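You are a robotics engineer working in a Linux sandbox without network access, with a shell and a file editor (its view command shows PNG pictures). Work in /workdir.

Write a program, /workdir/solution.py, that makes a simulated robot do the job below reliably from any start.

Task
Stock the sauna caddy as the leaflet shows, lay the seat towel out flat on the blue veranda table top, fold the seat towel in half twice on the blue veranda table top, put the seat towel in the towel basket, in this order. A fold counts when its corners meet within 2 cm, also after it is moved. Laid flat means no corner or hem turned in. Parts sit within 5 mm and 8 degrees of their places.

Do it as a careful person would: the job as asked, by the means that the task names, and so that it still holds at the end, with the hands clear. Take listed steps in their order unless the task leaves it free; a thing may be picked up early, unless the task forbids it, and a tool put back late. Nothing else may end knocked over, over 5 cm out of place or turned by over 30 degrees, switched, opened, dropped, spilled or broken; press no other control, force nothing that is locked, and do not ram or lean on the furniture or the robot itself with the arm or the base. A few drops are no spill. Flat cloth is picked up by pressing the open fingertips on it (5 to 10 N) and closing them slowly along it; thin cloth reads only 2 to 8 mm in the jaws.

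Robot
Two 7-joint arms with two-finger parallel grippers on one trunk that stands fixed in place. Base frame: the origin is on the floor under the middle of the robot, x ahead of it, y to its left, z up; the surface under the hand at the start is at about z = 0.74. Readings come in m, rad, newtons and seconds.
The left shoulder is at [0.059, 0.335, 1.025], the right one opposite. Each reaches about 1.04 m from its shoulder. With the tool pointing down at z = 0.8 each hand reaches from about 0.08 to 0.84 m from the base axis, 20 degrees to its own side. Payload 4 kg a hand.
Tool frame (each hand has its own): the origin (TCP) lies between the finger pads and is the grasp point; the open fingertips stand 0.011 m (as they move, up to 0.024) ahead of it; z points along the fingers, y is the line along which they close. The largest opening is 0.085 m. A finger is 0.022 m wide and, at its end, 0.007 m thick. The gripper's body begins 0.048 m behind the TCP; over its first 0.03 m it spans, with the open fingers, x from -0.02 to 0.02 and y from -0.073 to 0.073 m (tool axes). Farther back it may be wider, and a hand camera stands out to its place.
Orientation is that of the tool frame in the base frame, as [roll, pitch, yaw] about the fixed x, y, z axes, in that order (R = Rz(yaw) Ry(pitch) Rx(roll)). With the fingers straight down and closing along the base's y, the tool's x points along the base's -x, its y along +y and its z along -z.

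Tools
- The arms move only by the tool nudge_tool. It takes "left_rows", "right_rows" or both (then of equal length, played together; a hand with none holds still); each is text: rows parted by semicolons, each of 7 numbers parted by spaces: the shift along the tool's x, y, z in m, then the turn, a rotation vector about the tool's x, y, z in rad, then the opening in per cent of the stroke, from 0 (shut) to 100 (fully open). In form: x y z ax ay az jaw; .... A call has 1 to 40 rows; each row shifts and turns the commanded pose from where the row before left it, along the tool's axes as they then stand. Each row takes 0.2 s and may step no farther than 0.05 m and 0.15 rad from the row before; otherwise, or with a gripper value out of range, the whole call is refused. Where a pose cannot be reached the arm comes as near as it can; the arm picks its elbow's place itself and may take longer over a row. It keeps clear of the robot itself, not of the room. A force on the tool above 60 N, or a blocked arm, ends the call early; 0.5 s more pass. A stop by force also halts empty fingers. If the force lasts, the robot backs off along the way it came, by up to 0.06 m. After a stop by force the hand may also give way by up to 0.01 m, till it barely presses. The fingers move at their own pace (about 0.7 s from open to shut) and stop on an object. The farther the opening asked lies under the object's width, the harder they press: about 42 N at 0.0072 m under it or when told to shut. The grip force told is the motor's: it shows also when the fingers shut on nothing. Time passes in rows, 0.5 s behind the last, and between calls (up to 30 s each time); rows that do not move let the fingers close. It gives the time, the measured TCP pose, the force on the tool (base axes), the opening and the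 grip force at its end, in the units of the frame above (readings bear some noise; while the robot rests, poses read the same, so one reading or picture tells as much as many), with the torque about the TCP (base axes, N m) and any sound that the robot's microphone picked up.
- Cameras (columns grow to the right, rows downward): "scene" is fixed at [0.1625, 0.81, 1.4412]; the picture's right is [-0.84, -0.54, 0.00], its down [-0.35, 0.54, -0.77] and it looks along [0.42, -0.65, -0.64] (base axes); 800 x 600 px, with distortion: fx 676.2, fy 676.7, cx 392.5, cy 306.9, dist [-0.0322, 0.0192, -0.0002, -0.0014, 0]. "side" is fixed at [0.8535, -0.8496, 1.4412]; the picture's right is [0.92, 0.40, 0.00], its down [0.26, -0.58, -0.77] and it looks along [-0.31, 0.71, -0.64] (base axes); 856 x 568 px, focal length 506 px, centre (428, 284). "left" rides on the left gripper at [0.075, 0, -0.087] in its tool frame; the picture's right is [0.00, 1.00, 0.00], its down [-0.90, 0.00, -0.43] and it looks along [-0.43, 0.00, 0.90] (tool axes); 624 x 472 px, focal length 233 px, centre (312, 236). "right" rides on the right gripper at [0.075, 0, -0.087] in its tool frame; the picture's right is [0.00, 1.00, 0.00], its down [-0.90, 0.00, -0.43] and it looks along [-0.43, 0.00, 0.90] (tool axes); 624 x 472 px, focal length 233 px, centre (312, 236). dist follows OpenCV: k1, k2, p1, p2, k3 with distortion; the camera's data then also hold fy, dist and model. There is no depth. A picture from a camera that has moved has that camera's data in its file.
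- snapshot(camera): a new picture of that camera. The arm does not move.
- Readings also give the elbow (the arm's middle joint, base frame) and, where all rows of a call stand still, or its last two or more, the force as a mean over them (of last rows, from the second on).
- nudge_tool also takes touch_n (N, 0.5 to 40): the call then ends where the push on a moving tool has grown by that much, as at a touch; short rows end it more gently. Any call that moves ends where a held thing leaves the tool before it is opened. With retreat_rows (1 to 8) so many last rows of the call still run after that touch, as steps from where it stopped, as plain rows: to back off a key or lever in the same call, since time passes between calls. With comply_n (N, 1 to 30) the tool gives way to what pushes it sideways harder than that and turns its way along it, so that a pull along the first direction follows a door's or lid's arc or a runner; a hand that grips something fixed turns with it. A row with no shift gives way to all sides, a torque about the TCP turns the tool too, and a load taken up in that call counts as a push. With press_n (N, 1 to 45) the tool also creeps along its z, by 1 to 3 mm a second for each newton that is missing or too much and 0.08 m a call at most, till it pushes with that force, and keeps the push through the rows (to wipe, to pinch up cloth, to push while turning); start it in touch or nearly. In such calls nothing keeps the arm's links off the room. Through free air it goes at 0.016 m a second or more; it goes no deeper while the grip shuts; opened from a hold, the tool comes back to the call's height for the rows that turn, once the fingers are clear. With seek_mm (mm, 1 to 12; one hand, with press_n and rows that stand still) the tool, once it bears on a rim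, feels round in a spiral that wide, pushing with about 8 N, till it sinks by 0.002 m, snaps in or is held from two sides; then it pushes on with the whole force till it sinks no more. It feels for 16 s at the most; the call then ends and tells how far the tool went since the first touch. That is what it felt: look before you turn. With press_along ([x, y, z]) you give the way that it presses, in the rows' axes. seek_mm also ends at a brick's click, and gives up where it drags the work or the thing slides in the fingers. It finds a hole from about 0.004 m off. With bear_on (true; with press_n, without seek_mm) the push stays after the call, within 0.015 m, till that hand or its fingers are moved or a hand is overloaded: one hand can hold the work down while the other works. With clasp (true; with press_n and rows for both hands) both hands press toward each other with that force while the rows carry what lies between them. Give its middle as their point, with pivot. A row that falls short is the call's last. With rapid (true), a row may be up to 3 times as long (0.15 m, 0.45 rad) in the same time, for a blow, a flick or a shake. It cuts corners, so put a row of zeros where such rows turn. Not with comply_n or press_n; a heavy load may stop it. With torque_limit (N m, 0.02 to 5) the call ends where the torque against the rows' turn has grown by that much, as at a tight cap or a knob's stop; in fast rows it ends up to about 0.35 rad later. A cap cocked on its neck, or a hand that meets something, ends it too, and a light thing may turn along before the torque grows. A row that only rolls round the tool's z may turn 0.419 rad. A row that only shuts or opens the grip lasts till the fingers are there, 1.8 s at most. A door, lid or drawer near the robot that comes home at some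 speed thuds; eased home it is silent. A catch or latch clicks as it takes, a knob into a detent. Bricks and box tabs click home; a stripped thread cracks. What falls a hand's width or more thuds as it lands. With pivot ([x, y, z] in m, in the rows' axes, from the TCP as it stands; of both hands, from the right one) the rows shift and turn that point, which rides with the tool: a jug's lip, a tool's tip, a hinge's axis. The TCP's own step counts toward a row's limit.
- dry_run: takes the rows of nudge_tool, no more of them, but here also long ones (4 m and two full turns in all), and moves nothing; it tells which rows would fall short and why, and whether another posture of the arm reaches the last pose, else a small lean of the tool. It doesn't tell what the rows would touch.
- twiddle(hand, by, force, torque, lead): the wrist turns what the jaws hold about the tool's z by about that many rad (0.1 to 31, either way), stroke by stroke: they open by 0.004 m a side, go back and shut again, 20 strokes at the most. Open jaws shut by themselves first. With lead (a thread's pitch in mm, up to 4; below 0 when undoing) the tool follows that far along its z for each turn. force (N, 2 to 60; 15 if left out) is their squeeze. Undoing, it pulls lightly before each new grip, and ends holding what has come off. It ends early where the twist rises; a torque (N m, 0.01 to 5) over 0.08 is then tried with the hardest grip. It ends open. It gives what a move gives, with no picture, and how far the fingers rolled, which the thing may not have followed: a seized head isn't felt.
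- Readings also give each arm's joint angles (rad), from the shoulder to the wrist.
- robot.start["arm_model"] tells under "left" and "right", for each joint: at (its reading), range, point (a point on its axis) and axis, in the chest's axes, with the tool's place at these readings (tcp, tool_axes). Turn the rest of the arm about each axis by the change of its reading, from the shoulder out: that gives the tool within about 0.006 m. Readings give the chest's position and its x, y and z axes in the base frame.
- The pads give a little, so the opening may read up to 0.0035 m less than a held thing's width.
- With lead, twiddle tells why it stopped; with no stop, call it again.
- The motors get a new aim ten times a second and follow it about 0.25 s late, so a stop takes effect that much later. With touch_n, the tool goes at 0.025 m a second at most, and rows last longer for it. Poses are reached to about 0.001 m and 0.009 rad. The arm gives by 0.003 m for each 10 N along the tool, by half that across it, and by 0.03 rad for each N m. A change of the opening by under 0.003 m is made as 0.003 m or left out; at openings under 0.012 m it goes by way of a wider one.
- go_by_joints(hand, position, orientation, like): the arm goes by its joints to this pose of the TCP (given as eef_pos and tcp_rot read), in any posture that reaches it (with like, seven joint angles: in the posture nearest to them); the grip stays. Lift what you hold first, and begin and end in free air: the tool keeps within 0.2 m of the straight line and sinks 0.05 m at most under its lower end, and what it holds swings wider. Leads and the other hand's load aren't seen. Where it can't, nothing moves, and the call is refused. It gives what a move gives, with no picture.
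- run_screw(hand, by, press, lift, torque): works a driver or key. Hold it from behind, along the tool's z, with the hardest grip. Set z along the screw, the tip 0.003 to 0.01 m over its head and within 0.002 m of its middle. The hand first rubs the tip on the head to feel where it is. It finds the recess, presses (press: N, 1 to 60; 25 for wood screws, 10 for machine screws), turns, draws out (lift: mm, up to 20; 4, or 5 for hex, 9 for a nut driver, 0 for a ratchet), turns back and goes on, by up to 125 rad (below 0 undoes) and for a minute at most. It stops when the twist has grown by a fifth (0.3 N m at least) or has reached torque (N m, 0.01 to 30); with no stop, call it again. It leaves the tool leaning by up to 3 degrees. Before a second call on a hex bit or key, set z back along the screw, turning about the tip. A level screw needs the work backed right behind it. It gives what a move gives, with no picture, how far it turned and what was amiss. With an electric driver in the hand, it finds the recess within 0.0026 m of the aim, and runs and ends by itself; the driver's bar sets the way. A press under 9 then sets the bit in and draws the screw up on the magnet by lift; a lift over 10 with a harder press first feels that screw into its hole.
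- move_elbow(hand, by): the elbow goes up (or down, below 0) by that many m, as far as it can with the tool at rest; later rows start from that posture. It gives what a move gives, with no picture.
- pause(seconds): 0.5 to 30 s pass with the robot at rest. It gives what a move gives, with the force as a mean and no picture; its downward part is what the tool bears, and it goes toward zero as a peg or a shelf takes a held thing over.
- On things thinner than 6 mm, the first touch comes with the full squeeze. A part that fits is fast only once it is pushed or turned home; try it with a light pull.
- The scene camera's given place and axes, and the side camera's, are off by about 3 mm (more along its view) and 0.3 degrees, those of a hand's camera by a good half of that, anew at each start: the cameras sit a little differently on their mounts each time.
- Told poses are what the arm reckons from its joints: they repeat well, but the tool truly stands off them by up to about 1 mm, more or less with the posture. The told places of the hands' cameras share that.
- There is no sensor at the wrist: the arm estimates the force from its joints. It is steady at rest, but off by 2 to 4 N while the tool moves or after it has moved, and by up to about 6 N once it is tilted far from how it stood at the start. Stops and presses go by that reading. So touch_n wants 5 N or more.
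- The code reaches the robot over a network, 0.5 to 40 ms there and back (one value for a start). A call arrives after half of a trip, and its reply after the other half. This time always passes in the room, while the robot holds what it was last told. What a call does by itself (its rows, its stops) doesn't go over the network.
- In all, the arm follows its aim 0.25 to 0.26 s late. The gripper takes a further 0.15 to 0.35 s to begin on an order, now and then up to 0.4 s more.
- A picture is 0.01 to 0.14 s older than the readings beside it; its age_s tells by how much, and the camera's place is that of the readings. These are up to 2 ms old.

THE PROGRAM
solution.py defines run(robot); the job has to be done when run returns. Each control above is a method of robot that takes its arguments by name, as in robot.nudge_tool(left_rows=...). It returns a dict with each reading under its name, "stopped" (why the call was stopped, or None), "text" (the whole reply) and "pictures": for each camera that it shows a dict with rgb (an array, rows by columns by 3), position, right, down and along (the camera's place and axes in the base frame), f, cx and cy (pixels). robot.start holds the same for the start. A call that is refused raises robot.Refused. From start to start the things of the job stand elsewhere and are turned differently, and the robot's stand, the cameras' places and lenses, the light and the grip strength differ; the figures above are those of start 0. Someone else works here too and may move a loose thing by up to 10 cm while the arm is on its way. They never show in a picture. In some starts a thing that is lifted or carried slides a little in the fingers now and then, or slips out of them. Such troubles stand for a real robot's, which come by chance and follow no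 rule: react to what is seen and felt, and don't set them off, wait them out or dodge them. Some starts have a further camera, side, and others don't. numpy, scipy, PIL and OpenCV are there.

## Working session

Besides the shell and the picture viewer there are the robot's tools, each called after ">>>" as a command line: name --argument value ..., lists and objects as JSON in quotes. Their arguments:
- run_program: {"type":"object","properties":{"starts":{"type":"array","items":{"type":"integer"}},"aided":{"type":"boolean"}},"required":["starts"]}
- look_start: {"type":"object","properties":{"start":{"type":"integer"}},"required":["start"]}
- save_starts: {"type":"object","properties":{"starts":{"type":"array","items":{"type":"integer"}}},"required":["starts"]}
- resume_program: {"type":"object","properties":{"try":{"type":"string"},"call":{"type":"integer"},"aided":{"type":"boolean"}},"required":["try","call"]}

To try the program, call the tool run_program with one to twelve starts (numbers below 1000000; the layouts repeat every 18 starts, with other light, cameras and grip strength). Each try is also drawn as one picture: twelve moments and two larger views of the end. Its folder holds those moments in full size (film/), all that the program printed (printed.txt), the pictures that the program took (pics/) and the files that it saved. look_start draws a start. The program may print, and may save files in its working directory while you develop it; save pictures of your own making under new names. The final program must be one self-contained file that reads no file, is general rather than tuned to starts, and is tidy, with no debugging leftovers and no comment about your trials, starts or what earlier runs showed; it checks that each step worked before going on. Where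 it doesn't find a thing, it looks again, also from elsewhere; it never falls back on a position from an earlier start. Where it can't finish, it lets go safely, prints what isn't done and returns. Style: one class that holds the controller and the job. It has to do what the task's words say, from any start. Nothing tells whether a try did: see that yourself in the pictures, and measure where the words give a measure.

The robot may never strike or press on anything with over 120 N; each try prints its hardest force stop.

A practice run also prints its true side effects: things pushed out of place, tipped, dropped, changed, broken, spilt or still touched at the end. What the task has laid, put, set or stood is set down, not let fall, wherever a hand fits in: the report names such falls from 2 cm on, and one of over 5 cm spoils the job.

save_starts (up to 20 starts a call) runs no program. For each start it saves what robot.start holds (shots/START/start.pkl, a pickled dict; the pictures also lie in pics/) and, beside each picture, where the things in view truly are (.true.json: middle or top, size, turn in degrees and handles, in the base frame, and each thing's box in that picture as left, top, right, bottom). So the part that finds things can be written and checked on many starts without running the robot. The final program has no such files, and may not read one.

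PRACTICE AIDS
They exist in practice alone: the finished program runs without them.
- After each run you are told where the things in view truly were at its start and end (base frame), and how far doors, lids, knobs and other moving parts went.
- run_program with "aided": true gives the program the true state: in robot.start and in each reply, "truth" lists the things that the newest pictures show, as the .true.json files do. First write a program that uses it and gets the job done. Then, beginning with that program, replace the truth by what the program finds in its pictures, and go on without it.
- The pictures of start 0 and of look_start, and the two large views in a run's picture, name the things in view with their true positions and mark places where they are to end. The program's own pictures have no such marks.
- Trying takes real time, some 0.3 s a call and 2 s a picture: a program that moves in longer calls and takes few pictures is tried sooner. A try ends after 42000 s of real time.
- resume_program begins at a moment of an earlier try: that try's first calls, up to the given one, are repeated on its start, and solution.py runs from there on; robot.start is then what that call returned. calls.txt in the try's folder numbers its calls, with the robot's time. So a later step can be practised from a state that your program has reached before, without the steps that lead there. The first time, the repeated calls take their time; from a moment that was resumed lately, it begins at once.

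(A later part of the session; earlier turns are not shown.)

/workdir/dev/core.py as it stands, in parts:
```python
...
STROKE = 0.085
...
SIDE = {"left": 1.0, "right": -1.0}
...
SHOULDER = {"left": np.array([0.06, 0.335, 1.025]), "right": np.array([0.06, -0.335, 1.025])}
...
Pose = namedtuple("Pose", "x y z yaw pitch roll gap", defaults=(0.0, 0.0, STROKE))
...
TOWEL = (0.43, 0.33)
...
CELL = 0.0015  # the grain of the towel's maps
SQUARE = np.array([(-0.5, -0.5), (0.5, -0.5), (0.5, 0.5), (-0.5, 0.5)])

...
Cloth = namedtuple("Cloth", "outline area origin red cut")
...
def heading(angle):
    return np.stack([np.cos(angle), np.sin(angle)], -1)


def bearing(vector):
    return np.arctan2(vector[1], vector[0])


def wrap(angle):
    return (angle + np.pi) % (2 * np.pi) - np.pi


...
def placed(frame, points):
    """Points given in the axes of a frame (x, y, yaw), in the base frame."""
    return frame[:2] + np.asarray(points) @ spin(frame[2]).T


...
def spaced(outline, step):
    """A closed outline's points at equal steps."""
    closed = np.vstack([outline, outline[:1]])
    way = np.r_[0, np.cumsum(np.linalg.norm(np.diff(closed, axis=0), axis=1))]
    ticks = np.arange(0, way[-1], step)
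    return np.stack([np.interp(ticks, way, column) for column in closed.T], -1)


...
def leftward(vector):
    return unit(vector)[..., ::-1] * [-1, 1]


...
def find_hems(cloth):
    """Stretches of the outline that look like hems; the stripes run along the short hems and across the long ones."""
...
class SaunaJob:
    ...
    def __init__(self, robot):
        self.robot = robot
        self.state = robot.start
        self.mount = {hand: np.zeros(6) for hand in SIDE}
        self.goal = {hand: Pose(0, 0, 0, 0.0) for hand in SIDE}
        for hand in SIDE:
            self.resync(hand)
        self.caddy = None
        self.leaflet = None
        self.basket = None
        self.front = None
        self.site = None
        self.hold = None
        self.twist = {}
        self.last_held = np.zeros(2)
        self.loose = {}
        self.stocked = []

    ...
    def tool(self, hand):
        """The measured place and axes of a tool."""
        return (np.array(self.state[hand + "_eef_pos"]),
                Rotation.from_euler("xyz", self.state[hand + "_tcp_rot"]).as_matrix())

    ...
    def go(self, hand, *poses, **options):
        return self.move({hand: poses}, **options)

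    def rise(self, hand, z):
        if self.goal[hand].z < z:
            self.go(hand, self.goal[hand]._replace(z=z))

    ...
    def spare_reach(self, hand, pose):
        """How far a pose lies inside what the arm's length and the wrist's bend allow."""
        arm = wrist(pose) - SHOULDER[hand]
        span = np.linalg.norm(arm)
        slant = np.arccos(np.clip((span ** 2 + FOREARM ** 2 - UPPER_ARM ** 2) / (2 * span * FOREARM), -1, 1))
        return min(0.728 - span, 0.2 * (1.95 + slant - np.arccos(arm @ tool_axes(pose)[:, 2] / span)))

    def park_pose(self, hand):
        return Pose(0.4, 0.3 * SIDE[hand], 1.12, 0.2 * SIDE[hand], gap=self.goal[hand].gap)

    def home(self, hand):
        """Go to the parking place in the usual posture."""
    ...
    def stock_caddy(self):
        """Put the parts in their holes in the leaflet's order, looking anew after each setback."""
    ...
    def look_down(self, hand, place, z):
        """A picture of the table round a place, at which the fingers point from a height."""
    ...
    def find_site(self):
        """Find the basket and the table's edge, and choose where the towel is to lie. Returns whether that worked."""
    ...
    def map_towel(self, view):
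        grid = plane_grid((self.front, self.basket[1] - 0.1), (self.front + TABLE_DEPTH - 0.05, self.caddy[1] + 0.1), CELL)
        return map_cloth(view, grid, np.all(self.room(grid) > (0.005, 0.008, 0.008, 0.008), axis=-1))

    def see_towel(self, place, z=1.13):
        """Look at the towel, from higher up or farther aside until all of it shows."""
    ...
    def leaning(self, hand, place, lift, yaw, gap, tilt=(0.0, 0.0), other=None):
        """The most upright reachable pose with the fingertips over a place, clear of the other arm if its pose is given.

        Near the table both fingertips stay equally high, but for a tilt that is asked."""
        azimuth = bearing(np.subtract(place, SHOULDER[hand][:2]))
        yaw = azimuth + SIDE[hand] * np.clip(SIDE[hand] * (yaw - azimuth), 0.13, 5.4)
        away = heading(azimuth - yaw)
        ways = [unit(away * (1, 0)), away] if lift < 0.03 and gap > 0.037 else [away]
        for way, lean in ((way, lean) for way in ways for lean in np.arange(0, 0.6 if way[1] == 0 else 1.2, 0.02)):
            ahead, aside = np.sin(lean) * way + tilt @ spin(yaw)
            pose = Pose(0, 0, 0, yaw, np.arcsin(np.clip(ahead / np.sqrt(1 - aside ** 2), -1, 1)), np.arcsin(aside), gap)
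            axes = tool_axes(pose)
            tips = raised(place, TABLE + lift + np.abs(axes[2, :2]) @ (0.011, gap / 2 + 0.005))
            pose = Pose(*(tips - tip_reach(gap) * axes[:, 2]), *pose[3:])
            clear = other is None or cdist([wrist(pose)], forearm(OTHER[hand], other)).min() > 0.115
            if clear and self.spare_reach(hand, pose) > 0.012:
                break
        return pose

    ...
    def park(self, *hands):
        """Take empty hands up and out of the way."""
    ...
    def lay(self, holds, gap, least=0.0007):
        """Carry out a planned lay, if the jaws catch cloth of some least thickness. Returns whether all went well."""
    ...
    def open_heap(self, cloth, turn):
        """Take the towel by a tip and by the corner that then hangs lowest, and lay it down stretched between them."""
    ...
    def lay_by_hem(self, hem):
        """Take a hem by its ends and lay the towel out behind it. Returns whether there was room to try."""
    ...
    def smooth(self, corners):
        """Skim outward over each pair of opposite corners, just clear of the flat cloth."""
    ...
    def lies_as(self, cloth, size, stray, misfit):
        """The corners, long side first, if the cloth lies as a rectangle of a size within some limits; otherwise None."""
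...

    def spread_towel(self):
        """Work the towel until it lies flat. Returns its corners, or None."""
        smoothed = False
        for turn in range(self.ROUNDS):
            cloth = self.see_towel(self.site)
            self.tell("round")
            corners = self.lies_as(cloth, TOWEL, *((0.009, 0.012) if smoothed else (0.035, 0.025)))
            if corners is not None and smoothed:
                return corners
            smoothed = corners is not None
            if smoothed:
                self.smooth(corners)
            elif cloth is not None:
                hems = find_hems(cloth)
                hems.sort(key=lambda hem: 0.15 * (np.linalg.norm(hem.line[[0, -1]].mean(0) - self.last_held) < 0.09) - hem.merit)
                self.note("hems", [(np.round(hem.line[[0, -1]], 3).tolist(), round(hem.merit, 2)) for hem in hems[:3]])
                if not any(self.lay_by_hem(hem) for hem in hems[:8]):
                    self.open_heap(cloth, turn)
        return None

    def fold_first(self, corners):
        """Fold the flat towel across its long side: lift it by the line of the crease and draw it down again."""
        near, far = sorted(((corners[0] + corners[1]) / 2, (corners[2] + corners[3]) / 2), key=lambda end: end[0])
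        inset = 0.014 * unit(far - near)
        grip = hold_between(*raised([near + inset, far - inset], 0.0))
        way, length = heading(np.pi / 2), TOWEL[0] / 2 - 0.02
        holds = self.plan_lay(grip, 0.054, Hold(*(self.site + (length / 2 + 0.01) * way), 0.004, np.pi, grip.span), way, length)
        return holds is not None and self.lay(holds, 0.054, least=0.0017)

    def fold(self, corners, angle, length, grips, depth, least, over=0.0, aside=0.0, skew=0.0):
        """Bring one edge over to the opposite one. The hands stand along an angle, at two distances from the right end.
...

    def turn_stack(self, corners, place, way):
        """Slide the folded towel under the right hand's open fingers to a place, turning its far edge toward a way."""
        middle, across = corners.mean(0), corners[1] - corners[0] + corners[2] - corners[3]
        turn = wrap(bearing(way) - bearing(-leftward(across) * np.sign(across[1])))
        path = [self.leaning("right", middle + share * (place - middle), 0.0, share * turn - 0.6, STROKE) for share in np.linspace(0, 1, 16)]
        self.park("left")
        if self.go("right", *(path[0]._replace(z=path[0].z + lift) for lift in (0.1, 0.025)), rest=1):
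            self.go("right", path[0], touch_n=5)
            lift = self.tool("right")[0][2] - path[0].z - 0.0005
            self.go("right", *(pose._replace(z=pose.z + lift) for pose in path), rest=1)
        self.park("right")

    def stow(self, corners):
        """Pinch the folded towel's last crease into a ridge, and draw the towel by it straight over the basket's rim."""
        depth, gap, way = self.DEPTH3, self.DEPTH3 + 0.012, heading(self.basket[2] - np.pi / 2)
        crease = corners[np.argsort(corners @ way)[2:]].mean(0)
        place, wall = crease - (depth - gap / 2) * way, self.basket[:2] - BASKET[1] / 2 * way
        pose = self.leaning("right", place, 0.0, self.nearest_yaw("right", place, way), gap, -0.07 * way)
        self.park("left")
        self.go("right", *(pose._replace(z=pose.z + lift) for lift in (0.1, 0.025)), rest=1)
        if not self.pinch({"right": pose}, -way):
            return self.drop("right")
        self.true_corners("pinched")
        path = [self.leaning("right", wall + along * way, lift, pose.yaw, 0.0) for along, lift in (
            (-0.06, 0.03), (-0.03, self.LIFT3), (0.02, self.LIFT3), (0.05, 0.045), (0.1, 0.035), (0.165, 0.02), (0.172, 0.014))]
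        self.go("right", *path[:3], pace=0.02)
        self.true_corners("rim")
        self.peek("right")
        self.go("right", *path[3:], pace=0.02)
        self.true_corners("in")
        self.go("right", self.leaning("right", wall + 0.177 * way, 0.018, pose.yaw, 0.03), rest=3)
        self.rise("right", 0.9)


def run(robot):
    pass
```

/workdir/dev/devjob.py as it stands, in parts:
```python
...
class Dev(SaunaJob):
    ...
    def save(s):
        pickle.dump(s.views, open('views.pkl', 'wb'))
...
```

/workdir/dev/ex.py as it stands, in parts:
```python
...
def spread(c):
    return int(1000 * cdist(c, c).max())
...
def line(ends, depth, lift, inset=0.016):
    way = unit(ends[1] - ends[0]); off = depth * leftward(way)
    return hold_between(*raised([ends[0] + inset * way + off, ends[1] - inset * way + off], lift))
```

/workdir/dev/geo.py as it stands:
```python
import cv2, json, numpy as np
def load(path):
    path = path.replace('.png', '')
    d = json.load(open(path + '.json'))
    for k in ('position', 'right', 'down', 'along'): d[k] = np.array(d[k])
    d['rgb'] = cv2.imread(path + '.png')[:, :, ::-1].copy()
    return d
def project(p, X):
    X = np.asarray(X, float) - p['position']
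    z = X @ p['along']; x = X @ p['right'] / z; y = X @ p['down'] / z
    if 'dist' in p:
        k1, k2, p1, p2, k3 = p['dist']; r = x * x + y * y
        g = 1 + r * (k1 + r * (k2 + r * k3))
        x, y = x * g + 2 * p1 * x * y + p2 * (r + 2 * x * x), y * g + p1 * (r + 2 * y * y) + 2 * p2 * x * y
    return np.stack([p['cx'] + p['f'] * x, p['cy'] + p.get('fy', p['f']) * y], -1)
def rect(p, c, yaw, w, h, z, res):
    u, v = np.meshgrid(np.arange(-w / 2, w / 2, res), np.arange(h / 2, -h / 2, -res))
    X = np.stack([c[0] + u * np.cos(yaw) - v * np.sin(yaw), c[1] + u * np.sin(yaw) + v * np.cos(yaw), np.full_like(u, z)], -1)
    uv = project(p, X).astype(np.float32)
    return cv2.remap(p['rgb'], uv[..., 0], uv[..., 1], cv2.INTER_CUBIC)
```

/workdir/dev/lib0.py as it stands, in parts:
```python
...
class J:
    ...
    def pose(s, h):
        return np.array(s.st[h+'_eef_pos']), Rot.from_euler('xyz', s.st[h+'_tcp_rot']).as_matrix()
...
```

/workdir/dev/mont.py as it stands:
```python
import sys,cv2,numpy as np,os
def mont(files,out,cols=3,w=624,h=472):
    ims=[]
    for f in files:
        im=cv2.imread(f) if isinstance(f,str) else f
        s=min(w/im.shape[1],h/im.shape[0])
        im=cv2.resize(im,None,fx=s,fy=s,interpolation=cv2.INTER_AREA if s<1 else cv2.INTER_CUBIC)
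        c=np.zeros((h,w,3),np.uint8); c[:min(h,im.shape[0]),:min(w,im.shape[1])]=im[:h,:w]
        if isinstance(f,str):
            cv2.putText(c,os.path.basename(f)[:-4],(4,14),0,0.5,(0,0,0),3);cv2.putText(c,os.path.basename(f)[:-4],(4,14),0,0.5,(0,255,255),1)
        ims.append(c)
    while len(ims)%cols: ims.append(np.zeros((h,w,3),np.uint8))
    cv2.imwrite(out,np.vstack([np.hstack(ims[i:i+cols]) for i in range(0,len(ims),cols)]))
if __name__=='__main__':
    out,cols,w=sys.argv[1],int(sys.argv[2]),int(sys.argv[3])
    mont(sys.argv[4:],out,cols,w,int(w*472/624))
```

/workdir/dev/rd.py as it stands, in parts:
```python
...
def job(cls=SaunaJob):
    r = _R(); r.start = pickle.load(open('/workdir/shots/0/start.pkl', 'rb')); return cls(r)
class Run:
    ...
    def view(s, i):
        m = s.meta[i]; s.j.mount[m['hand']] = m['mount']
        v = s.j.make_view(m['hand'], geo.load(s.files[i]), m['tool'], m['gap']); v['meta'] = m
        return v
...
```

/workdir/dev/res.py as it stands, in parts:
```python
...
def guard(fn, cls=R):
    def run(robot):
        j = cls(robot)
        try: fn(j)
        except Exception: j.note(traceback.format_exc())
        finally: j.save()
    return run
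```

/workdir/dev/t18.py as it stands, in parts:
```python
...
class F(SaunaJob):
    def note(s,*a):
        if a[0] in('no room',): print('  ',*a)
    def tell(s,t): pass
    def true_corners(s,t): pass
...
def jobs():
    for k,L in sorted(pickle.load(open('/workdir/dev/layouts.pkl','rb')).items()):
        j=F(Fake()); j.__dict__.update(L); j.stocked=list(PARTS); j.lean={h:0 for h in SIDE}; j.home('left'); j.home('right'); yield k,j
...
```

```bash
cd /workdir; python - <<'E'
s=open('dev/core.py').read()
# spreading step and job loop
a=s.index('    def spread_towel(self):'); b=s.index('    def fold_first(self')
s=s[:a]+'''    def spread(self, cloth, turn):
        """Open the towel further: by a hem where one shows, otherwise by its tips."""
        hems = find_hems(cloth) if self.stalled < 3 else []
        hems.sort(key=lambda hem: 0.15 * (np.linalg.norm(hem.line[[0, -1]].mean(0) - self.last_held) < 0.09) - hem.merit)
        self.note("hems", [(np.round(hem.line[[0, -1]], 3).tolist(), round(hem.merit, 2)) for hem in hems[:3]])
        if any(self.lay_by_hem(hem) for hem in hems[:8]):
            self.stalled = self.stalled + 1 if cloth.area < 0.75 * np.prod(TOWEL) else 0
        else:
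            self.stalled = 0
            self.open_heap(cloth, turn)

'''+s[b:]
a=s.index('    def turn_stack(self'); b=s.index('    def stow(self')
s=s[:a]+'''    def turn_stack(self, middle, place, turn):
        """Slide the folded towel under the right hand's open fingers to a place, and turn it on the way."""
        path = [self.leaning("right", middle + share * (place - middle), 0.0, (share - 1) * turn - 2.2 * min(1.0, abs(turn)) - 0.3 * (abs(turn) < 1), STROKE)
                for share in np.linspace(0, 1, 4 + int(8 * abs(turn)))]
        self.park("left")
        if self.go("right", *(path[0]._replace(z=path[0].z + lift) for lift in (0.1, 0.025)), rest=1):
            self.go("right", path[0], touch_n=5)
            lift = self.tool("right")[0][2] - path[0].z - 0.0005
            self.go("right", *(pose._replace(z=pose.z + lift) for pose in path), rest=1)
        self.park("right")

'''.replace("(share - 1) * turn - 2.2 * min(1.0, abs(turn)) - 0.3 * (abs(turn) < 1)","share * turn - 0.6")+s[b:]
a=s.index('def run(robot):')
s=s[:a].rstrip()+'''

    def tend_towel(self):
        """Spread, fold and stow the towel, going by how it lies after each step. Returns whether it ends in the basket."""
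        stage, place, crease = HEAPED, self.site, heading(0.0)
        for turn in range(self.ROUNDS):
            cloth = self.see_towel(place, 1.13 if stage < QUARTERED else 1.0)
            self.tell("round")
            if cloth is None:
                continue
            place = self.site
            quarter = self.lies_as(cloth, np.array(TOWEL) / 2, 0.025, 0.03) if stage >= QUARTERED else None
            half = self.lies_as(cloth, (TOWEL[1], TOWEL[0] / 2), 0.015, 0.018) if stage >= HALVED and quarter is None else None
            whole = self.lies_as(cloth, TOWEL, *((0.009, 0.012) if stage >= SMOOTHED else (0.035, 0.025))) if quarter is None and half is None else None
            if quarter is not None:
                self.inspect(quarter)
                way, across = heading(self.basket[2] - np.pi / 2), leftward(quarter[1] - quarter[0] + quarter[2] - quarter[3])
                swerve = wrap(bearing(way) - bearing(across * np.sign(across @ crease)))
                place, crease = self.basket[:2] - 0.255 * way, way
                if abs(swerve) > 0.09 or np.linalg.norm(quarter.mean(0) - place) > 0.012:
                    self.note("STEP turn", round(swerve, 2), quarter.mean(0) - place)
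                    self.turn_stack(quarter.mean(0), place, swerve)
                elif self.stow(quarter):
                    return True
            elif half is not None:
                self.note("STEP second")
                self.fold(half, np.pi / 2, TOWEL[1], (TOWEL[0] / 2 - 0.018, self.INSET2), self.DEPTH2, 0.0027, self.OVER, -self.ASIDE)
                stage, place, crease = QUARTERED, half.mean(0) - (0.06, 0.0), heading(0.0)
            elif whole is not None and stage >= SMOOTHED and self.fold_first(whole):
                stage = HALVED
            elif whole is not None and stage < SMOOTHED:
                self.note("STEP smooth")
                self.smooth(whole)
                stage = SMOOTHED
            else:
                self.note("STEP spread")
                self.spread(cloth, turn)
                stage = HEAPED
        return False


'''+s[a:]
s=s.replace('''        return holds is not None and self.lay(holds, 0.054, least=0.0017)
''','''        self.note("STEP first")
        if holds is not None:
            self.lay(holds, 0.054, least=0.0017)
        return holds is not None
''')
s=s.replace('''        self.rise("right", 0.9)
''','''        self.rise("right", 0.9)
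        return True
''')
s=s.replace('''        self.park("left")
        self.go("right", *(pose._replace(z=pose.z + lift) for lift in (0.1, 0.025)), rest=1)
        if not self.pinch({"right"''','''        self.note("STEP stow")
        self.park("left")
        self.go("right", *(pose._replace(z=pose.z + lift) for lift in (0.1, 0.025)), rest=1)
        if not self.pinch({"right"''')
s=s.replace('''SQUARE = np.array(''','''HEAPED, SMOOTHED, HALVED, QUARTERED = range(4)
SQUARE = np.array(''')
s=s.replace('''        self.last_held = np.zeros(2)
''','''        self.last_held = np.zeros(2)
        self.stalled = 0
''')
open('dev/core.py','w').write(s)
E
cat > dev/whole.py <<'E'
"""whole job with logs"""
from ex import *
import os
class W(R):
    LIMIT = 4200
    ROUNDS = 16; LANDING = 0.04; DEPTH2 = 0.048; INSET2 = 0.065; OVER = 0.001; ASIDE = 0.004; LEAN2 = 0.5; SKIM = 0.02; DEPTH3 = 0.05; LIFT3 = 0.062
    def inspect(s, corners):
        c = s.true_corners('quarter'); s.note('== spread', spread(c))
        s.look_down('left', c.mean(0)[:2], 0.86)
    def pinch(s, *a, **k):
        ok = super().pinch(*a, **k); s.save(); return ok
def number():
    m = re.search(r'start(\d+)', os.getcwd()); return int(m.group(1)) if m else 0
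def main(j):
    j.home('right')
    ok = j.stock_caddy(); j.note('STOCKED', ok)
    j.park('left')
    if ok and j.find_site():
        done = j.tend_towel()
        if done:
            j.look_down('right', j.basket[:2], 0.95); j.park('right'); c = j.true_corners('stowed'); j.look_down('left', c.mean(0)[:2], 0.9)
            j.note('== stowed', spread(c))
        print('done', done)
run = guard(main, W)
E
cat > /tmp/f1.py <<'E'
import sys; sys.path.insert(0,'/workdir/dev')
from t18 import *
import whole, time
for k,v in vars(whole.W).items():
    if k.isupper(): setattr(F,k,v)
F.inspect=lambda s,c:None
F.note=lambda s,*a: print('  ',*a) if a[0].startswith(('STEP','no room')) else None
# replay recorded cloth states through the loop
r=Run('012_start8'); log=open(r.d+'/log.txt').read(); idx=[int(i) for i in re.findall(r'v(\d+) .* T round',log)]
for k,j in jobs():
    if k!=8: continue
    clouds=[j.map_towel(r.view(i)) for i in idx[:4]]
    def rect(c,size,a=0):
        o=spaced(placed(np.r_[c,a],SQUARE*size),0.0015); return Cloth(o,np.prod(size),np.zeros(2),np.zeros((9,9),np.float32),False)
    way = heading(j.basket[2] - np.pi / 2)
    clouds+=[rect(j.site,TOWEL[::-1])]*2+[rect(j.site,(0.33,0.215)),rect(j.site-(0.08,0),(0.165,0.215)),rect(j.basket[:2]-0.255*way,(0.215,0.165),j.basket[2])]
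    it=iter(clouds); j.see_towel=lambda *a: next(it)
    j.map_towel=lambda v: clouds[0]
    t=time.time(); print(j.tend_towel(), time.time()-t)
E
cd /tmp; python /tmp/f1.py
```

```text
   STEP spread
   STEP spread
   STEP spread
   STEP smooth
   near left [0.28 0.24 0.77 0.78 0.   0.   0.  ] 0.25 tend_towel<<module>
   near right [ 0.27 -0.22  0.77 -0.79  0.    0.    0.  ] 0.246 tend_towel<<module>
   near right [ 0.27 -0.22  0.8  -0.79  0.    0.    0.  ] 0.254 tend_towel<<module>
   STEP first
   STEP first
   STEP second
   STEP turn -1.86 [-0.1431  0.1816]
   STEP stow
True 15.086946725845337
```

```bash
cd /workdir; python - <<'E'
s=open('dev/core.py').read()
s=s.replace("return min(0.728 - span, 0.2 *","return min(0.728 - span, span - 0.245, 0.2 *")
s=s.replace("        away = heading(azimuth - yaw)\n","        away = heading(azimuth - yaw) * np.sign(np.linalg.norm(place - SHOULDER[hand][:2]) - 0.35)\n")
open('dev/core.py','w').write(s)
E
cd /tmp; python /tmp/f1.py; cd /workdir; cat > solution.py <<'E'
import sys; sys.path.insert(0, '/workdir/dev')
from whole import run
E
python - <<'E'
import sys; sys.path.insert(0,'/workdir/dev')
from rd import *
j=job()
# does the new near limit rule out any survey or park pose?
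print([round(j.spare_reach(h,j.park_pose(h)),3) for h in SIDE])
for p in ((0.3,0.19),(0.25,0.25),(0.25,0.33)):
    print(p,[round(j.spare_reach('left',Pose(*p,z,1.0)),3) for z in (0.77,0.89)])
E
```

```text
   STEP spread
   STEP spread
   STEP spread
   STEP smooth
   STEP first
   STEP first
   STEP second
   STEP turn -1.86 [-0.1431  0.1816]
   STEP stow
True 15.67608094215393
[np.float64(0.085), np.float64(0.085)]
(0.3, 0.19) [np.float64(0.041), np.float64(0.086)]
(0.25, 0.25) [np.float64(-0.03), np.float64(0.027)]
(0.25, 0.33) [np.float64(-0.047), np.float64(0.013)]
```

>>> run_program --starts '[0,1,2,3,4,5,6,7,10,12,15,16]' --aided true

```text
start 0: the program ran to its end; ended at 1066 s after 545 calls; force stops 0; side effects: none; picture: runs/056_start0/film.png
truly, at the start (base frame, m): sauna caddy middle [0.624, 0.397, 0.751], turned -97.0 degrees; brown scent bottle middle [0.557, 0.236, 0.785], turned -179.0 degrees; green scent bottle middle [0.739, 0.134, 0.785], turned -42.0 degrees; grey scent bottle middle [0.589, 0.069, 0.785], turned 160.0 degrees; foot balm pot middle [0.453, 0.125, 0.766], turned 87.0 degrees; round yellow soap middle [0.47, -0.024, 0.758], turned 64.0 degrees; round bath brush middle [0.493, 0.202, 0.773], turned 22.0 degrees; berry cordial can middle [0.609, 0.159, 0.786], turned -103.0 degrees; berry cordial can middle [0.716, 0.054, 0.786], turned 119.0 degrees; seat towel middle [0.546, -0.115, 0.759], its own corners [[0.556, -0.01, 0.741], [0.611, -0.158, 0.741], [0.492, -0.231, 0.742], [0.447, -0.064, 0.756]], 27% lying open; blue veranda table top top [0.72, -0.05, 0.74], turned -90.0 degrees; towel basket top [0.595, -0.42, 0.745], turned -90.0 degrees; towel basket middle [0.595, -0.42, 0.76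], turned -90.0 degrees
truly, at the end (base frame, m): sauna caddy middle [0.624, 0.397, 0.751], turned -97.0 degrees; brown scent bottle middle [0.671, 0.426, 0.793], turned -142.0 degrees; green scent bottle middle [0.662, 0.356, 0.793], turned -4.0 degrees; grey scent bottle middle [0.595, 0.435, 0.793], turned 167.0 degrees; foot balm pot middle [0.586, 0.366, 0.774], turned 78.0 degrees; round yellow soap middle [0.518, 0.445, 0.766], turned 56.0 degrees; round bath brush middle [0.509, 0.376, 0.781], turned 29.0 degrees; berry cordial can middle [0.747, 0.416, 0.794], turned -102.0 degrees; berry cordial can middle [0.738, 0.347, 0.794], turned 104.0 degrees; seat towel middle [0.59, -0.019, 0.743], its own corners [[0.76, 0.192, 0.742], [0.751, -0.224, 0.741], [0.417, -0.203, 0.741], [0.475, 0.147, 0.741]], 94% lying open; blue veranda table top top [0.72, -0.05, 0.74], turned -90.0 degrees; towel basket top [0.595, -0.42, 0.745], turned -90.0 degrees; towel basket middle [0.595, -0.42, 0.76], turned -90.0 degrees
done False

start 1: the program ran to its end; ended at 780 s after 406 calls; force stops 0; side effects: none; picture: runs/056_start1/film.png
truly, at the start (base frame, m): sauna caddy middle [0.561, 0.389, 0.751], turned -28.0 degrees; brown scent bottle middle [0.429, -0.008, 0.785], turned 22.0 degrees; green scent bottle middle [0.731, 0.097, 0.785], turned 148.0 degrees; grey scent bottle middle [0.512, 0.037, 0.785], turned -38.0 degrees; foot balm pot middle [0.36, 0.183, 0.766], turned 151.0 degrees; round yellow soap middle [0.372, 0.062, 0.758], turned -112.0 degrees; round bath brush middle [0.584, 0.117, 0.773], turned 130.0 degrees; berry cordial can middle [0.466, 0.115, 0.786], turned -96.0 degrees; berry cordial can middle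 [0.605, 0.026, 0.786], turned -14.0 degrees; seat towel middle [0.496, -0.165, 0.759], its own corners [[0.506, -0.06, 0.741], [0.561, -0.208, 0.741], [0.442, -0.281, 0.742], [0.397, -0.114, 0.756]], 27% lying open; blue veranda table top top [0.67, -0.1, 0.74], turned -90.0 degrees; towel basket top [0.617, -0.441, 0.745], turned -89.0 degrees; towel basket middle [0.617, -0.441, 0.76], turned -89.0 degrees
truly, at the end (base frame, m): sauna caddy middle [0.561, 0.389, 0.751], turned -28.0 degrees; brown scent bottle middle [0.551, 0.445, 0.793], turned -84.0 degrees; green scent bottle middle [0.613, 0.411, 0.793], turned -175.0 degrees; grey scent bottle middle [0.515, 0.375, 0.793], turned -38.0 degrees; foot balm pot middle [0.577, 0.343, 0.774], turned 150.0 degrees; round yellow soap middle [0.478, 0.31, 0.766], turned -113.0 degrees; round bath brush middle [0.541, 0.274, 0.781], turned 130.0 degrees; berry cordial can middle [0.587, 0.512, 0.794], turned -97.0 degrees; berry cordial can middle [0.648, 0.479, 0.794], turned -16.0 degrees; seat towel middle [0.507, -0.068, 0.742], its own corners [[0.377, 0.151, 0.746], [0.384, -0.258, 0.754], [0.664, -0.289, 0.741], [0.667, 0.131, 0.741]], 90% lying open; blue veranda table top top [0.67, -0.1, 0.74], turned -90.0 degrees; towel basket top [0.617, -0.441, 0.745], turned -89.0 degrees
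done False

start 2: the program ran to its end; ended at 735 s after 406 calls; force stops 0; side effects: none; picture: runs/056_start2/film.png
truly, at the start (base frame, m): sauna caddy middle [0.458, 0.451, 0.751], turned -72.0 degrees; brown scent bottle middle [0.56, 0.113, 0.785], turned 12.0 degrees; green scent bottle middle [0.623, 0.137, 0.785], turned -70.0 degrees; grey scent bottle middle [0.398, 0.045, 0.785], turned -65.0 degrees; foot balm pot middle [0.278, 0.171, 0.766], turned 80.0 degrees; round yellow soap middle [0.312, 0.008, 0.758], turned 90.0 degrees; round bath brush middle [0.351, 0.142, 0.773], turned 159.0 degrees; berry cordial can middle [0.452, 0.179, 0.786], turned 37.0 degrees; berry cordial can middle [0.546, 0.035, 0.786], turned 141.0 degrees; seat towel middle [0.396, -0.115, 0.759], its own corners [[0.406, -0.01, 0.741], [0.461, -0.158, 0.741], [0.342, -0.23, 0.742], [0.297, -0.063, 0.756]], 27% lying open; blue veranda table top top [0.57, -0.05, 0.74], turned -90.0 degrees; towel basket top [0.52, -0.409, 0.745], turned -95.0 degrees; sauna caddy leaflet middle [0.767, 0.287, 0.873], turned -89.0 degrees; towel basket middle [0.52, -0.409, 0.76], turned -95.0 degrees
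truly, at the end (base frame, m): sauna caddy middle [0.458, 0.451, 0.751], turned -72.0 degrees; brown scent bottle middle [0.487, 0.498, 0.793], turned 27.0 degrees; green scent bottle middle [0.509, 0.43, 0.793], turned -78.0 degrees; grey scent bottle middle [0.415, 0.474, 0.793], turned -65.0 degrees; foot balm pot middle [0.435, 0.407, 0.774], turned 20.0 degrees; round yellow soap middle [0.34, 0.451, 0.766], turned 89.0 degrees; round bath brush middle [0.362, 0.385, 0.781], turned 159.0 degrees; berry cordial can middle [0.561, 0.522, 0.794], turned 36.0 degrees; berry cordial can middle [0.582, 0.454, 0.794], turned 51.0 degrees; seat towel middle [0.528, -0.411, 0.75], its own corners [[0.442, -0.328, 0.754], [0.446, -0.31, 0.754], [0.458, -0.297, 0.755], [0.462, -0.297, 0.753]], 27% lying open; blue veranda table top top [0.57, -0.05, 0.74], turned -90.0 degrees; towel basket top [0.52, -0.409, 0.745], turned -95.0 degrees; towel basket middle [0.52, -0.409, 0.76], turned -95.0 degrees
done True

start 3: the program ran to its end; ended at 939 s after 471 calls; force stops 0; side effects: none; picture: runs/056_start3/film.png
truly, at the start (base frame, m): sauna caddy middle [0.473, 0.561, 0.751], turned 115.0 degrees; brown scent bottle middle [0.479, 0.303, 0.785], turned 155.0 degrees; green scent bottle middle [0.588, 0.142, 0.785], turned 103.0 degrees; grey scent bottle middle [0.608, 0.213, 0.785], turned -35.0 degrees; foot balm pot middle [0.351, 0.342, 0.766], turned 102.0 degrees; round yellow soap middle [0.411, 0.201, 0.758], turned -47.0 degrees; round bath brush middle [0.508, 0.208, 0.773], turned 154.0 degrees; berry cordial can middle [0.285, 0.178, 0.786], turned 116.0 degrees; berry cordial can middle [0.569, 0.308, 0.786], turned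 21.0 degrees; seat towel middle [0.446, 0.035, 0.759], its own corners [[0.456, 0.14, 0.741], [0.511, -0.008, 0.741], [0.392, -0.081, 0.742], [0.347, 0.086, 0.756]], 27% lying open; blue veranda table top top [0.62, 0.1, 0.74], turned -90.0 degrees; towel basket top [0.465, -0.278, 0.745], turned -90.0 degrees; towel basket middle [0.465, -0.278, 0.76], turned -90.0 degrees
truly, at the end (base frame, m): sauna caddy middle [0.473, 0.561, 0.751], turned 115.0 degrees; brown scent bottle middle [0.448, 0.511, 0.793], turned 170.0 degrees; green scent bottle middle [0.419, 0.574, 0.793], turned 43.0 degrees; grey scent bottle middle [0.518, 0.543, 0.793], turned -28.0 degrees; foot balm pot middle [0.488, 0.607, 0.774], turned 103.0 degrees; round yellow soap middle [0.588, 0.575, 0.766], turned -47.0 degrees; round bath brush middle [0.559, 0.639, 0.781], turned 168.0 degrees; berry cordial can middle [0.349, 0.542, 0.794], turned 78.0 degrees; berry cordial can middle [0.379, 0.478, 0.794], turned 21.0 degrees; seat towel middle [0.46, -0.026, 0.745], its own corners [[0.363, 0.045, 0.745], [0.393, 0.034, 0.741], [0.36, 0.05, 0.761], [0.366, 0.061, 0.764]], 27% lying open; blue veranda table top top [0.62, 0.1, 0.74], turned -90.0 degrees; towel basket top [0.465, -0.278, 0.745], turned -90.0 degrees; towel basket middle [0.465, -0.278, 0.76], turned -90.0 degrees
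done False

start 4: the program ran to its end; ended at 712 s after 398 calls; force stops 0; side effects: none; picture: runs/056_start4/film.png
truly, at the start (base frame, m): sauna caddy middle [0.492, 0.472, 0.751], turned 64.0 degrees; brown scent bottle middle [0.674, 0.213, 0.785], turned 88.0 degrees; green scent bottle middle [0.622, 0.141, 0.785], turned -108.0 degrees; grey scent bottle middle [0.534, 0.16, 0.785], turned 113.0 degrees; foot balm pot middle [0.396, 0.123, 0.766], turned 169.0 degrees; round yellow soap middle [0.348, 0.047, 0.758], turned -174.0 degrees; round bath brush middle [0.362, 0.207, 0.773], turned -112.0 degrees; berry cordial can middle [0.523, 0.257, 0.786], turned -95.0 degrees; berry cordial can middle [0.642, 0.049, 0.786], turned -125.0 degrees; seat towel middle [0.446, -0.065, 0.759], its own corners [[0.456, 0.04, 0.741], [0.511, -0.108, 0.741], [0.392, -0.18, 0.742], [0.347, -0.013, 0.756]], 27% lying open; blue veranda table top top [0.62, 0.0, 0.74], turned -90.0 degrees; towel basket top [0.488, -0.379, 0.745], turned -107.0 degrees; towel basket middle [0.488, -0.379, 0.76], turned -107.0 degrees; sauna caddy leaflet middle [0.845, 0.383, 0.873], turned -89.0 degrees
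truly, at the end (base frame, m): sauna caddy middle [0.492, 0.472, 0.751], turned 64.0 degrees; brown scent bottle middle [0.439, 0.459, 0.793], turned 58.0 degrees; green scent bottle middle [0.47, 0.523, 0.793], turned -3.0 degrees; grey scent bottle middle [0.508, 0.426, 0.793], turned 113.0 degrees; foot balm pot middle [0.539, 0.487, 0.774], turned 169.0 degrees; round yellow soap middle [0.577, 0.391, 0.766], turned -174.0 degrees; round bath brush middle [0.607, 0.454, 0.781], turned -113.0 degrees; berry cordial can middle [0.4, 0.557, 0.794], turned -161.0 degrees; berry cordial can middle [0.371, 0.494, 0.794], turned -125.0 degrees; seat towel middle [0.487, -0.383, 0.749], its own corners [[0.425, -0.292, 0.759], [0.406, -0.267, 0.756], [0.411, -0.265, 0.746], [0.436, -0.275, 0.75]], 27% lying open; blue veranda table top top [0.62, 0.0, 0.74], turned -90.0 degrees; towel basket top [0.488, -0.379, 0.745], turned -107.0 degrees; towel basket middle [0.488, -0.379, 0.76], turned -107.0 degrees
done True

start 5: the program ran to its end; ended at 675 s after 378 calls; force stops 0; side effects: none; picture: runs/056_start5/film.png
truly, at the start (base frame, m): sauna caddy middle [0.569, 0.392, 0.751], turned -88.0 degrees; brown scent bottle middle [0.616, 0.081, 0.785], turned 59.0 degrees; green scent bottle middle [0.62, 0.273, 0.785], turned -117.0 degrees; grey scent bottle middle [0.61, 0.181, 0.785], turned 14.0 degrees; foot balm pot middle [0.376, 0.205, 0.766], turned -93.0 degrees; round yellow soap middle [0.472, 0.158, 0.758], turned 172.0 degrees; round bath brush middle [0.534, 0.226, 0.773], turned -5.0 degrees; berry cordial can middle [0.727, 0.202, 0.786], turned -2.0 degrees; berry cordial can middle [0.712, 0.085, 0.786],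 turned -1.0 degrees; seat towel middle [0.496, -0.065, 0.759], its own corners [[0.506, 0.04, 0.741], [0.561, -0.108, 0.741], [0.442, -0.181, 0.742], [0.397, -0.014, 0.756]], 27% lying open; blue veranda table top top [0.67, 0.0, 0.74], turned -90.0 degrees; towel basket top [0.483, -0.354, 0.745], turned -87.0 degrees; towel basket middle [0.483, -0.354, 0.76], turned -87.0 degrees; sauna caddy leaflet middle [0.879, 0.236, 0.873], turned -89.0 degrees
truly, at the end (base frame, m): sauna caddy middle [0.569, 0.392, 0.751], turned -88.0 degrees; brown scent bottle middle [0.61, 0.428, 0.793], turned 66.0 degrees; green scent bottle middle [0.613, 0.358, 0.793], turned -169.0 degrees; grey scent bottle middle [0.533, 0.424, 0.793], turned -46.0 degrees; foot balm pot middle [0.537, 0.355, 0.774], turned -93.0 degrees; round yellow soap middle [0.456, 0.422, 0.766], turned 172.0 degrees; round bath brush middle [0.46, 0.352, 0.781], turned -5.0 degrees; berry cordial can middle [0.688, 0.432, 0.794], turned -2.0 degrees; berry cordial can middle [0.689, 0.362, 0.794], turned -83.0 degrees; seat towel middle [0.495, -0.371, 0.752], its own corners [[0.396, -0.267, 0.746], [0.427, -0.318, 0.75], [0.422, -0.27, 0.746], [0.412, -0.268, 0.753]], 25% lying open; blue veranda table top top [0.67, 0.0, 0.74], turned -90.0 degrees; towel basket top [0.483, -0.354, 0.745], turned -87.0 degrees; towel basket middle [0.483, -0.354, 0.76], turned -87.0 degrees
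done True

start 6: the program ran to its end; ended at 514 s after 301 calls; force stops 0; side effects: none; picture: runs/056_start6/film.png
truly, at the start (base frame, m): sauna caddy middle [0.452, 0.451, 0.751], turned -91.0 degrees; brown scent bottle middle [0.365, 0.175, 0.785], turned -151.0 degrees; green scent bottle middle [0.666, 0.126, 0.785], turned 7.0 degrees; grey scent bottle middle [0.395, 0.267, 0.785], turned -158.0 degrees; foot balm pot middle [0.291, 0.272, 0.766], turned -63.0 degrees; round yellow soap middle [0.266, 0.156, 0.758], turned 153.0 degrees; round bath brush middle [0.615, 0.046, 0.773], turned -133.0 degrees; berry cordial can middle [0.445, 0.151, 0.786], turned 104.0 degrees; berry cordial can middle [0.474, 0.237, 0.786], turned 122.0 degrees; seat towel middle [0.396, -0.065, 0.759], its own corners [[0.406, 0.04, 0.741], [0.461, -0.108, 0.741], [0.342, -0.181, 0.742], [0.297, -0.014, 0.756]], 27% lying open; blue veranda table top top [0.57, 0.0, 0.74], turned -90.0 degrees; towel basket top [0.546, -0.383, 0.745], turned -81.0 degrees; sauna caddy leaflet middle [0.769, 0.408, 0.873], turned -90.0 degrees; towel basket middle [0.546, -0.383, 0.76], turned -81.0 degrees
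truly, at the end (base frame, m): sauna caddy middle [0.452, 0.451, 0.751], turned -91.0 degrees; brown scent bottle middle [0.496, 0.483, 0.793], turned -46.0 degrees; green scent bottle middle [0.496, 0.414, 0.793], turned -68.0 degrees; grey scent bottle middle [0.419, 0.487, 0.793], turned -161.0 degrees; foot balm pot middle [0.417, 0.416, 0.774], turned -63.0 degrees; round yellow soap middle [0.342, 0.489, 0.766], turned 153.0 degrees; round bath brush middle [0.34, 0.418, 0.781], turned -133.0 degrees; berry cordial can middle [0.572, 0.413, 0.794], turned 89.0 degrees; berry cordial can middle [0.574, 0.483, 0.794], turned 121.0 degrees; seat towel middle [0.559, -0.389, 0.752], its own corners [[0.464, -0.294, 0.752], [0.452, -0.312, 0.746], [0.462, -0.295, 0.758], [0.48, -0.321, 0.762]], 25% lying open; blue veranda table top top [0.57, 0.0, 0.74], turned -90.0 degrees; towel basket top [0.546, -0.383, 0.745], turned -81.0 degrees; towel basket middle [0.546, -0.383, 0.76], turned -81.0 degrees
done True

start 7: the program ran to its end; ended at 909 s after 495 calls; force stops 0; side effects: none; picture: runs/056_start7/film.png
truly, at the start (base frame, m): sauna caddy middle [0.444, 0.397, 0.751], turned -91.0 degrees; brown scent bottle middle [0.439, 0.126, 0.785], turned -110.0 degrees; green scent bottle middle [0.537, 0.157, 0.785], turned -17.0 degrees; grey scent bottle middle [0.611, 0.188, 0.785], turned 34.0 degrees; foot balm pot middle [0.304, 0.22, 0.766], turned -143.0 degrees; round yellow soap middle [0.296, 0.132, 0.758], turned 31.0 degrees; round bath brush middle [0.51, 0.256, 0.773], turned 49.0 degrees; berry cordial can middle [0.314, 0.038, 0.786], turned -147.0 degrees; berry cordial can middle [0.544, 0.035, 0.786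], turned 49.0 degrees; seat towel middle [0.396, -0.065, 0.759], its own corners [[0.406, 0.04, 0.741], [0.461, -0.108, 0.741], [0.342, -0.181, 0.742], [0.297, -0.014, 0.756]], 27% lying open; blue veranda table top top [0.57, 0.0, 0.74], turned -90.0 degrees; towel basket top [0.509, -0.388, 0.745], turned -87.0 degrees; sauna caddy leaflet middle [0.78, 0.308, 0.873], turned -85.0 degrees; towel basket middle [0.509, -0.388, 0.76], turned -87.0 degrees
truly, at the end (base frame, m): sauna caddy middle [0.444, 0.397, 0.751], turned -91.0 degrees; brown scent bottle middle [0.488, 0.432, 0.793], turned -4.0 degrees; green scent bottle middle [0.486, 0.363, 0.793], turned -54.0 degrees; grey scent bottle middle [0.412, 0.432, 0.793], turned 34.0 degrees; foot balm pot middle [0.411, 0.363, 0.774], turned -144.0 degrees; round yellow soap middle [0.334, 0.434, 0.766], turned 32.0 degrees; round bath brush middle [0.334, 0.364, 0.781], turned 50.0 degrees; berry cordial can middle [0.564, 0.431, 0.794], turned -147.0 degrees; berry cordial can middle [0.563, 0.362, 0.794], turned -34.0 degrees; seat towel middle [0.433, 0.03, 0.743], its own corners [[0.597, 0.249, 0.746], [0.571, -0.179, 0.757], [0.272, -0.18, 0.741], [0.284, 0.214, 0.762]], 91% lying open; blue veranda table top top [0.57, 0.0, 0.74], turned -90.0 degrees; towel basket top [0.509, -0.388, 0.745], turned -87.0 degrees; towel basket middle [0.509, -0.388, 0.76], turned -87.0 degrees
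done False

start 10: the program ran to its end; ended at 802 s after 416 calls; force stops 0; side effects: none; picture: runs/056_start10/film.png
truly, at the start (base frame, m): sauna caddy middle [0.498, 0.561, 0.751], turned -101.0 degrees; brown scent bottle middle [0.639, 0.393, 0.785], turned -139.0 degrees; green scent bottle middle [0.591, 0.295, 0.785], turned -108.0 degrees; grey scent bottle middle [0.402, 0.164, 0.785], turned -139.0 degrees; foot balm pot middle [0.525, 0.304, 0.766], turned 79.0 degrees; round yellow soap middle [0.324, 0.155, 0.758], turned 179.0 degrees; round bath brush middle [0.399, 0.316, 0.773], turned -123.0 degrees; berry cordial can middle [0.546, 0.378, 0.786], turned -71.0 degrees; berry cordial can middle [0.608, 0.161, 0.786], turned -18.0 degrees; seat towel middle [0.465, 0.053, 0.761], its own corners [[0.469, 0.169, 0.741], [0.53, 0.02, 0.741], [0.432, -0.065, 0.741], [0.41, 0.116, 0.743]], 24% lying open; blue veranda table top top [0.62, 0.1, 0.74], turned -90.0 degrees; towel basket top [0.557, -0.292, 0.745], turned -90.0 degrees; towel basket middle [0.557, -0.292, 0.76], turned -90.0 degrees
truly, at the end (base frame, m): sauna caddy middle [0.498, 0.561, 0.751], turned -101.0 degrees; brown scent bottle middle [0.546, 0.589, 0.793], turned -124.0 degrees; green scent bottle middle [0.533, 0.519, 0.793], turned -123.0 degrees; grey scent bottle middle [0.473, 0.603, 0.793], turned -140.0 degrees; foot balm pot middle [0.458, 0.535, 0.774], turned 78.0 degrees; round yellow soap middle [0.395, 0.618, 0.766], turned 180.0 degrees; round bath brush middle [0.382, 0.549, 0.781], turned -124.0 degrees; berry cordial can middle [0.621, 0.571, 0.794], turned -72.0 degrees; berry cordial can middle [0.608, 0.503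, 0.794], turned -18.0 degrees; seat towel middle [0.398, 0.137, 0.746], its own corners [[0.317, 0.04, 0.741], [0.326, 0.038, 0.741], [0.357, 0.041, 0.77], [0.382, 0.046, 0.748]], 25% lying open; blue veranda table top top [0.62, 0.1, 0.74], turned -90.0 degrees; towel basket top [0.557, -0.292, 0.745], turned -90.0 degrees; towel basket middle [0.557, -0.292, 0.76], turned -90.0 degrees
done False

start 12: the program ran to its end; ended at 892 s after 455 calls; force stops 0; side effects: none; picture: runs/056_start12/film.png
truly, at the start (base frame, m): sauna caddy middle [0.467, 0.405, 0.751], turned -106.0 degrees; brown scent bottle middle [0.365, 0.053, 0.785], turned -21.0 degrees; green scent bottle middle [0.593, 0.13, 0.785], turned -97.0 degrees; grey scent bottle middle [0.605, 0.191, 0.785], turned -51.0 degrees; foot balm pot middle [0.309, 0.153, 0.766], turned 176.0 degrees; round yellow soap middle [0.596, 0.03, 0.758], turned 32.0 degrees; round bath brush middle [0.281, 0.073, 0.773], turned -104.0 degrees; berry cordial can middle [0.476, 0.241, 0.786], turned 92.0 degrees; berry cordial can middle [0.479, 0.103, 0.786], turned 64.0 degrees; seat towel middle [0.396, -0.065, 0.759], its own corners [[0.406, 0.04, 0.741], [0.461, -0.108, 0.741], [0.342, -0.181, 0.742], [0.297, -0.014, 0.756]], 27% lying open; blue veranda table top top [0.57, 0.0, 0.74], turned -90.0 degrees; towel basket top [0.498, -0.393, 0.745], turned -77.0 degrees; sauna caddy leaflet middle [0.773, 0.359, 0.873], turned -89.0 degrees; towel basket middle [0.498, -0.393, 0.76], turned -77.0 degrees
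truly, at the end (base frame, m): sauna caddy middle [0.467, 0.405, 0.751], turned -106.0 degrees; brown scent bottle middle [0.518, 0.426, 0.793], turned -59.0 degrees; green scent bottle middle [0.497, 0.36, 0.793], turned -37.0 degrees; grey scent bottle middle [0.443, 0.448, 0.793], turned -51.0 degrees; foot balm pot middle [0.424, 0.379, 0.774], turned -177.0 degrees; round yellow soap middle [0.369, 0.468, 0.766], turned 32.0 degrees; round bath brush middle [0.35, 0.4, 0.781], turned -104.0 degrees; berry cordial can middle [0.573, 0.337, 0.794], turned -6.0 degrees; berry cordial can middle [0.593, 0.406, 0.794], turned 64.0 degrees; seat towel middle [0.457, 0.032, 0.743], its own corners [[0.625, -0.065, 0.741], [0.614, -0.075, 0.748], [0.283, -0.066, 0.741], [0.305, -0.046, 0.741]], 50% lying open; blue veranda table top top [0.57, 0.0, 0.74], turned -90.0 degrees; towel basket top [0.498, -0.393, 0.745], turned -77.0 degrees; towel basket middle [0.498, -0.393, 0.76], turned -77.0 degrees
done False

start 15: the program ran to its end; ended at 1000 s after 541 calls; force stops 0; side effects: none; picture: runs/056_start15/film.png
truly, at the start (base frame, m): sauna caddy middle [0.575, 0.432, 0.751], turned 130.0 degrees; brown scent bottle middle [0.452, 0.006, 0.785], turned 74.0 degrees; green scent bottle middle [0.684, -0.064, 0.785], turned 176.0 degrees; grey scent bottle middle [0.457, 0.066, 0.785], turned 70.0 degrees; foot balm pot middle [0.464, 0.151, 0.766], turned 89.0 degrees; round yellow soap middle [0.558, 0.054, 0.758], turned -31.0 degrees; round bath brush middle [0.597, 0.216, 0.773], turned -114.0 degrees; berry cordial can middle [0.685, 0.188, 0.786], turned -30.0 degrees; berry cordial can middle [0.657, 0.086, 0.786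], turned -31.0 degrees; seat towel middle [0.546, -0.115, 0.759], its own corners [[0.556, -0.01, 0.741], [0.611, -0.158, 0.741], [0.492, -0.23, 0.742], [0.447, -0.064, 0.756]], 27% lying open; blue veranda table top top [0.72, -0.05, 0.74], turned -90.0 degrees; towel basket top [0.59, -0.401, 0.745], turned -96.0 degrees; sauna caddy leaflet middle [0.884, 0.228, 0.873], turned -94.0 degrees; towel basket middle [0.59, -0.401, 0.76], turned -96.0 degrees
truly, at the end (base frame, m): sauna caddy middle [0.575, 0.432, 0.751], turned 130.0 degrees; brown scent bottle middle [0.565, 0.377, 0.793], turned 81.0 degrees; green scent bottle middle [0.519, 0.429, 0.793], turned 101.0 degrees; grey scent bottle middle [0.623, 0.428, 0.793], turned 127.0 degrees; foot balm pot middle [0.578, 0.481, 0.774], turned 90.0 degrees; round yellow soap middle [0.682, 0.478, 0.766], turned -33.0 degrees; round bath brush middle [0.637, 0.53, 0.781], turned -113.0 degrees; berry cordial can middle [0.462, 0.378, 0.794], turned -80.0 degrees; berry cordial can middle [0.507, 0.326, 0.794], turned -31.0 degrees; seat towel middle [0.618, 0.008, 0.743], its own corners [[0.713, 0.206, 0.743], [0.715, -0.207, 0.743], [0.539, -0.181, 0.741], [0.508, 0.228, 0.745]], 78% lying open; blue veranda table top top [0.72, -0.05, 0.74], turned -90.0 degrees; towel basket top [0.59, -0.401, 0.745], turned -96.0 degrees; towel basket middle [0.59, -0.401, 0.76], turned -96.0 degrees
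done False

start 16: the program ran to its end; ended at 722 s after 415 calls; force stops 0; side effects: none; picture: runs/056_start16/film.png
truly, at the start (base frame, m): sauna caddy middle [0.445, 0.461, 0.751], turned 91.0 degrees; brown scent bottle middle [0.456, 0.207, 0.785], turned 43.0 degrees; green scent bottle middle [0.512, 0.143, 0.785], turned -25.0 degrees; grey scent bottle middle [0.45, 0.066, 0.785], turned 73.0 degrees; foot balm pot middle [0.329, 0.277, 0.766], turned -108.0 degrees; round yellow soap middle [0.31, 0.101, 0.758], turned -97.0 degrees; round bath brush middle [0.378, 0.154, 0.773], turned 1.0 degrees; berry cordial can middle [0.502, 0.325, 0.786], turned 176.0 degrees; berry cordial can middle [0.656, -0.008, 0.786], turned 9.0 degrees; seat towel middle [0.396, -0.115, 0.759], its own corners [[0.406, -0.01, 0.741], [0.461, -0.158, 0.741], [0.342, -0.231, 0.742], [0.297, -0.064, 0.756]], 27% lying open; blue veranda table top top [0.57, -0.05, 0.74], turned -90.0 degrees; towel basket top [0.458, -0.416, 0.745], turned -84.0 degrees; sauna caddy leaflet middle [0.762, 0.264, 0.873], turned -91.0 degrees; towel basket middle [0.458, -0.416, 0.76], turned -84.0 degrees
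truly, at the end (base frame, m): sauna caddy middle [0.445, 0.461, 0.751], turned 91.0 degrees; brown scent bottle middle [0.403, 0.426, 0.793], turned 96.0 degrees; green scent bottle middle [0.404, 0.496, 0.793], turned 50.0 degrees; grey scent bottle middle [0.48, 0.427, 0.793], turned 73.0 degrees; foot balm pot middle [0.479, 0.497, 0.774], turned -108.0 degrees; round yellow soap middle [0.558, 0.427, 0.766], turned -97.0 degrees; round bath brush middle [0.557, 0.498, 0.781], turned 1.0 degrees; berry cordial can middle [0.326, 0.425, 0.794], turned 176.0 degrees; berry cordial can middle [0.326, 0.495, 0.794], turned 9.0 degrees; seat towel middle [0.48, -0.428, 0.755], its own corners [[0.399, -0.337, 0.756], [0.415, -0.314, 0.746], [0.387, -0.337, 0.747], [0.427, -0.329, 0.747]], 24% lying open; blue veranda table top top [0.57, -0.05, 0.74], turned -90.0 degrees; towel basket top [0.458, -0.416, 0.745], turned -84.0 degrees; towel basket middle [0.458, -0.416, 0.76], turned -84.0 degrees
done True
```

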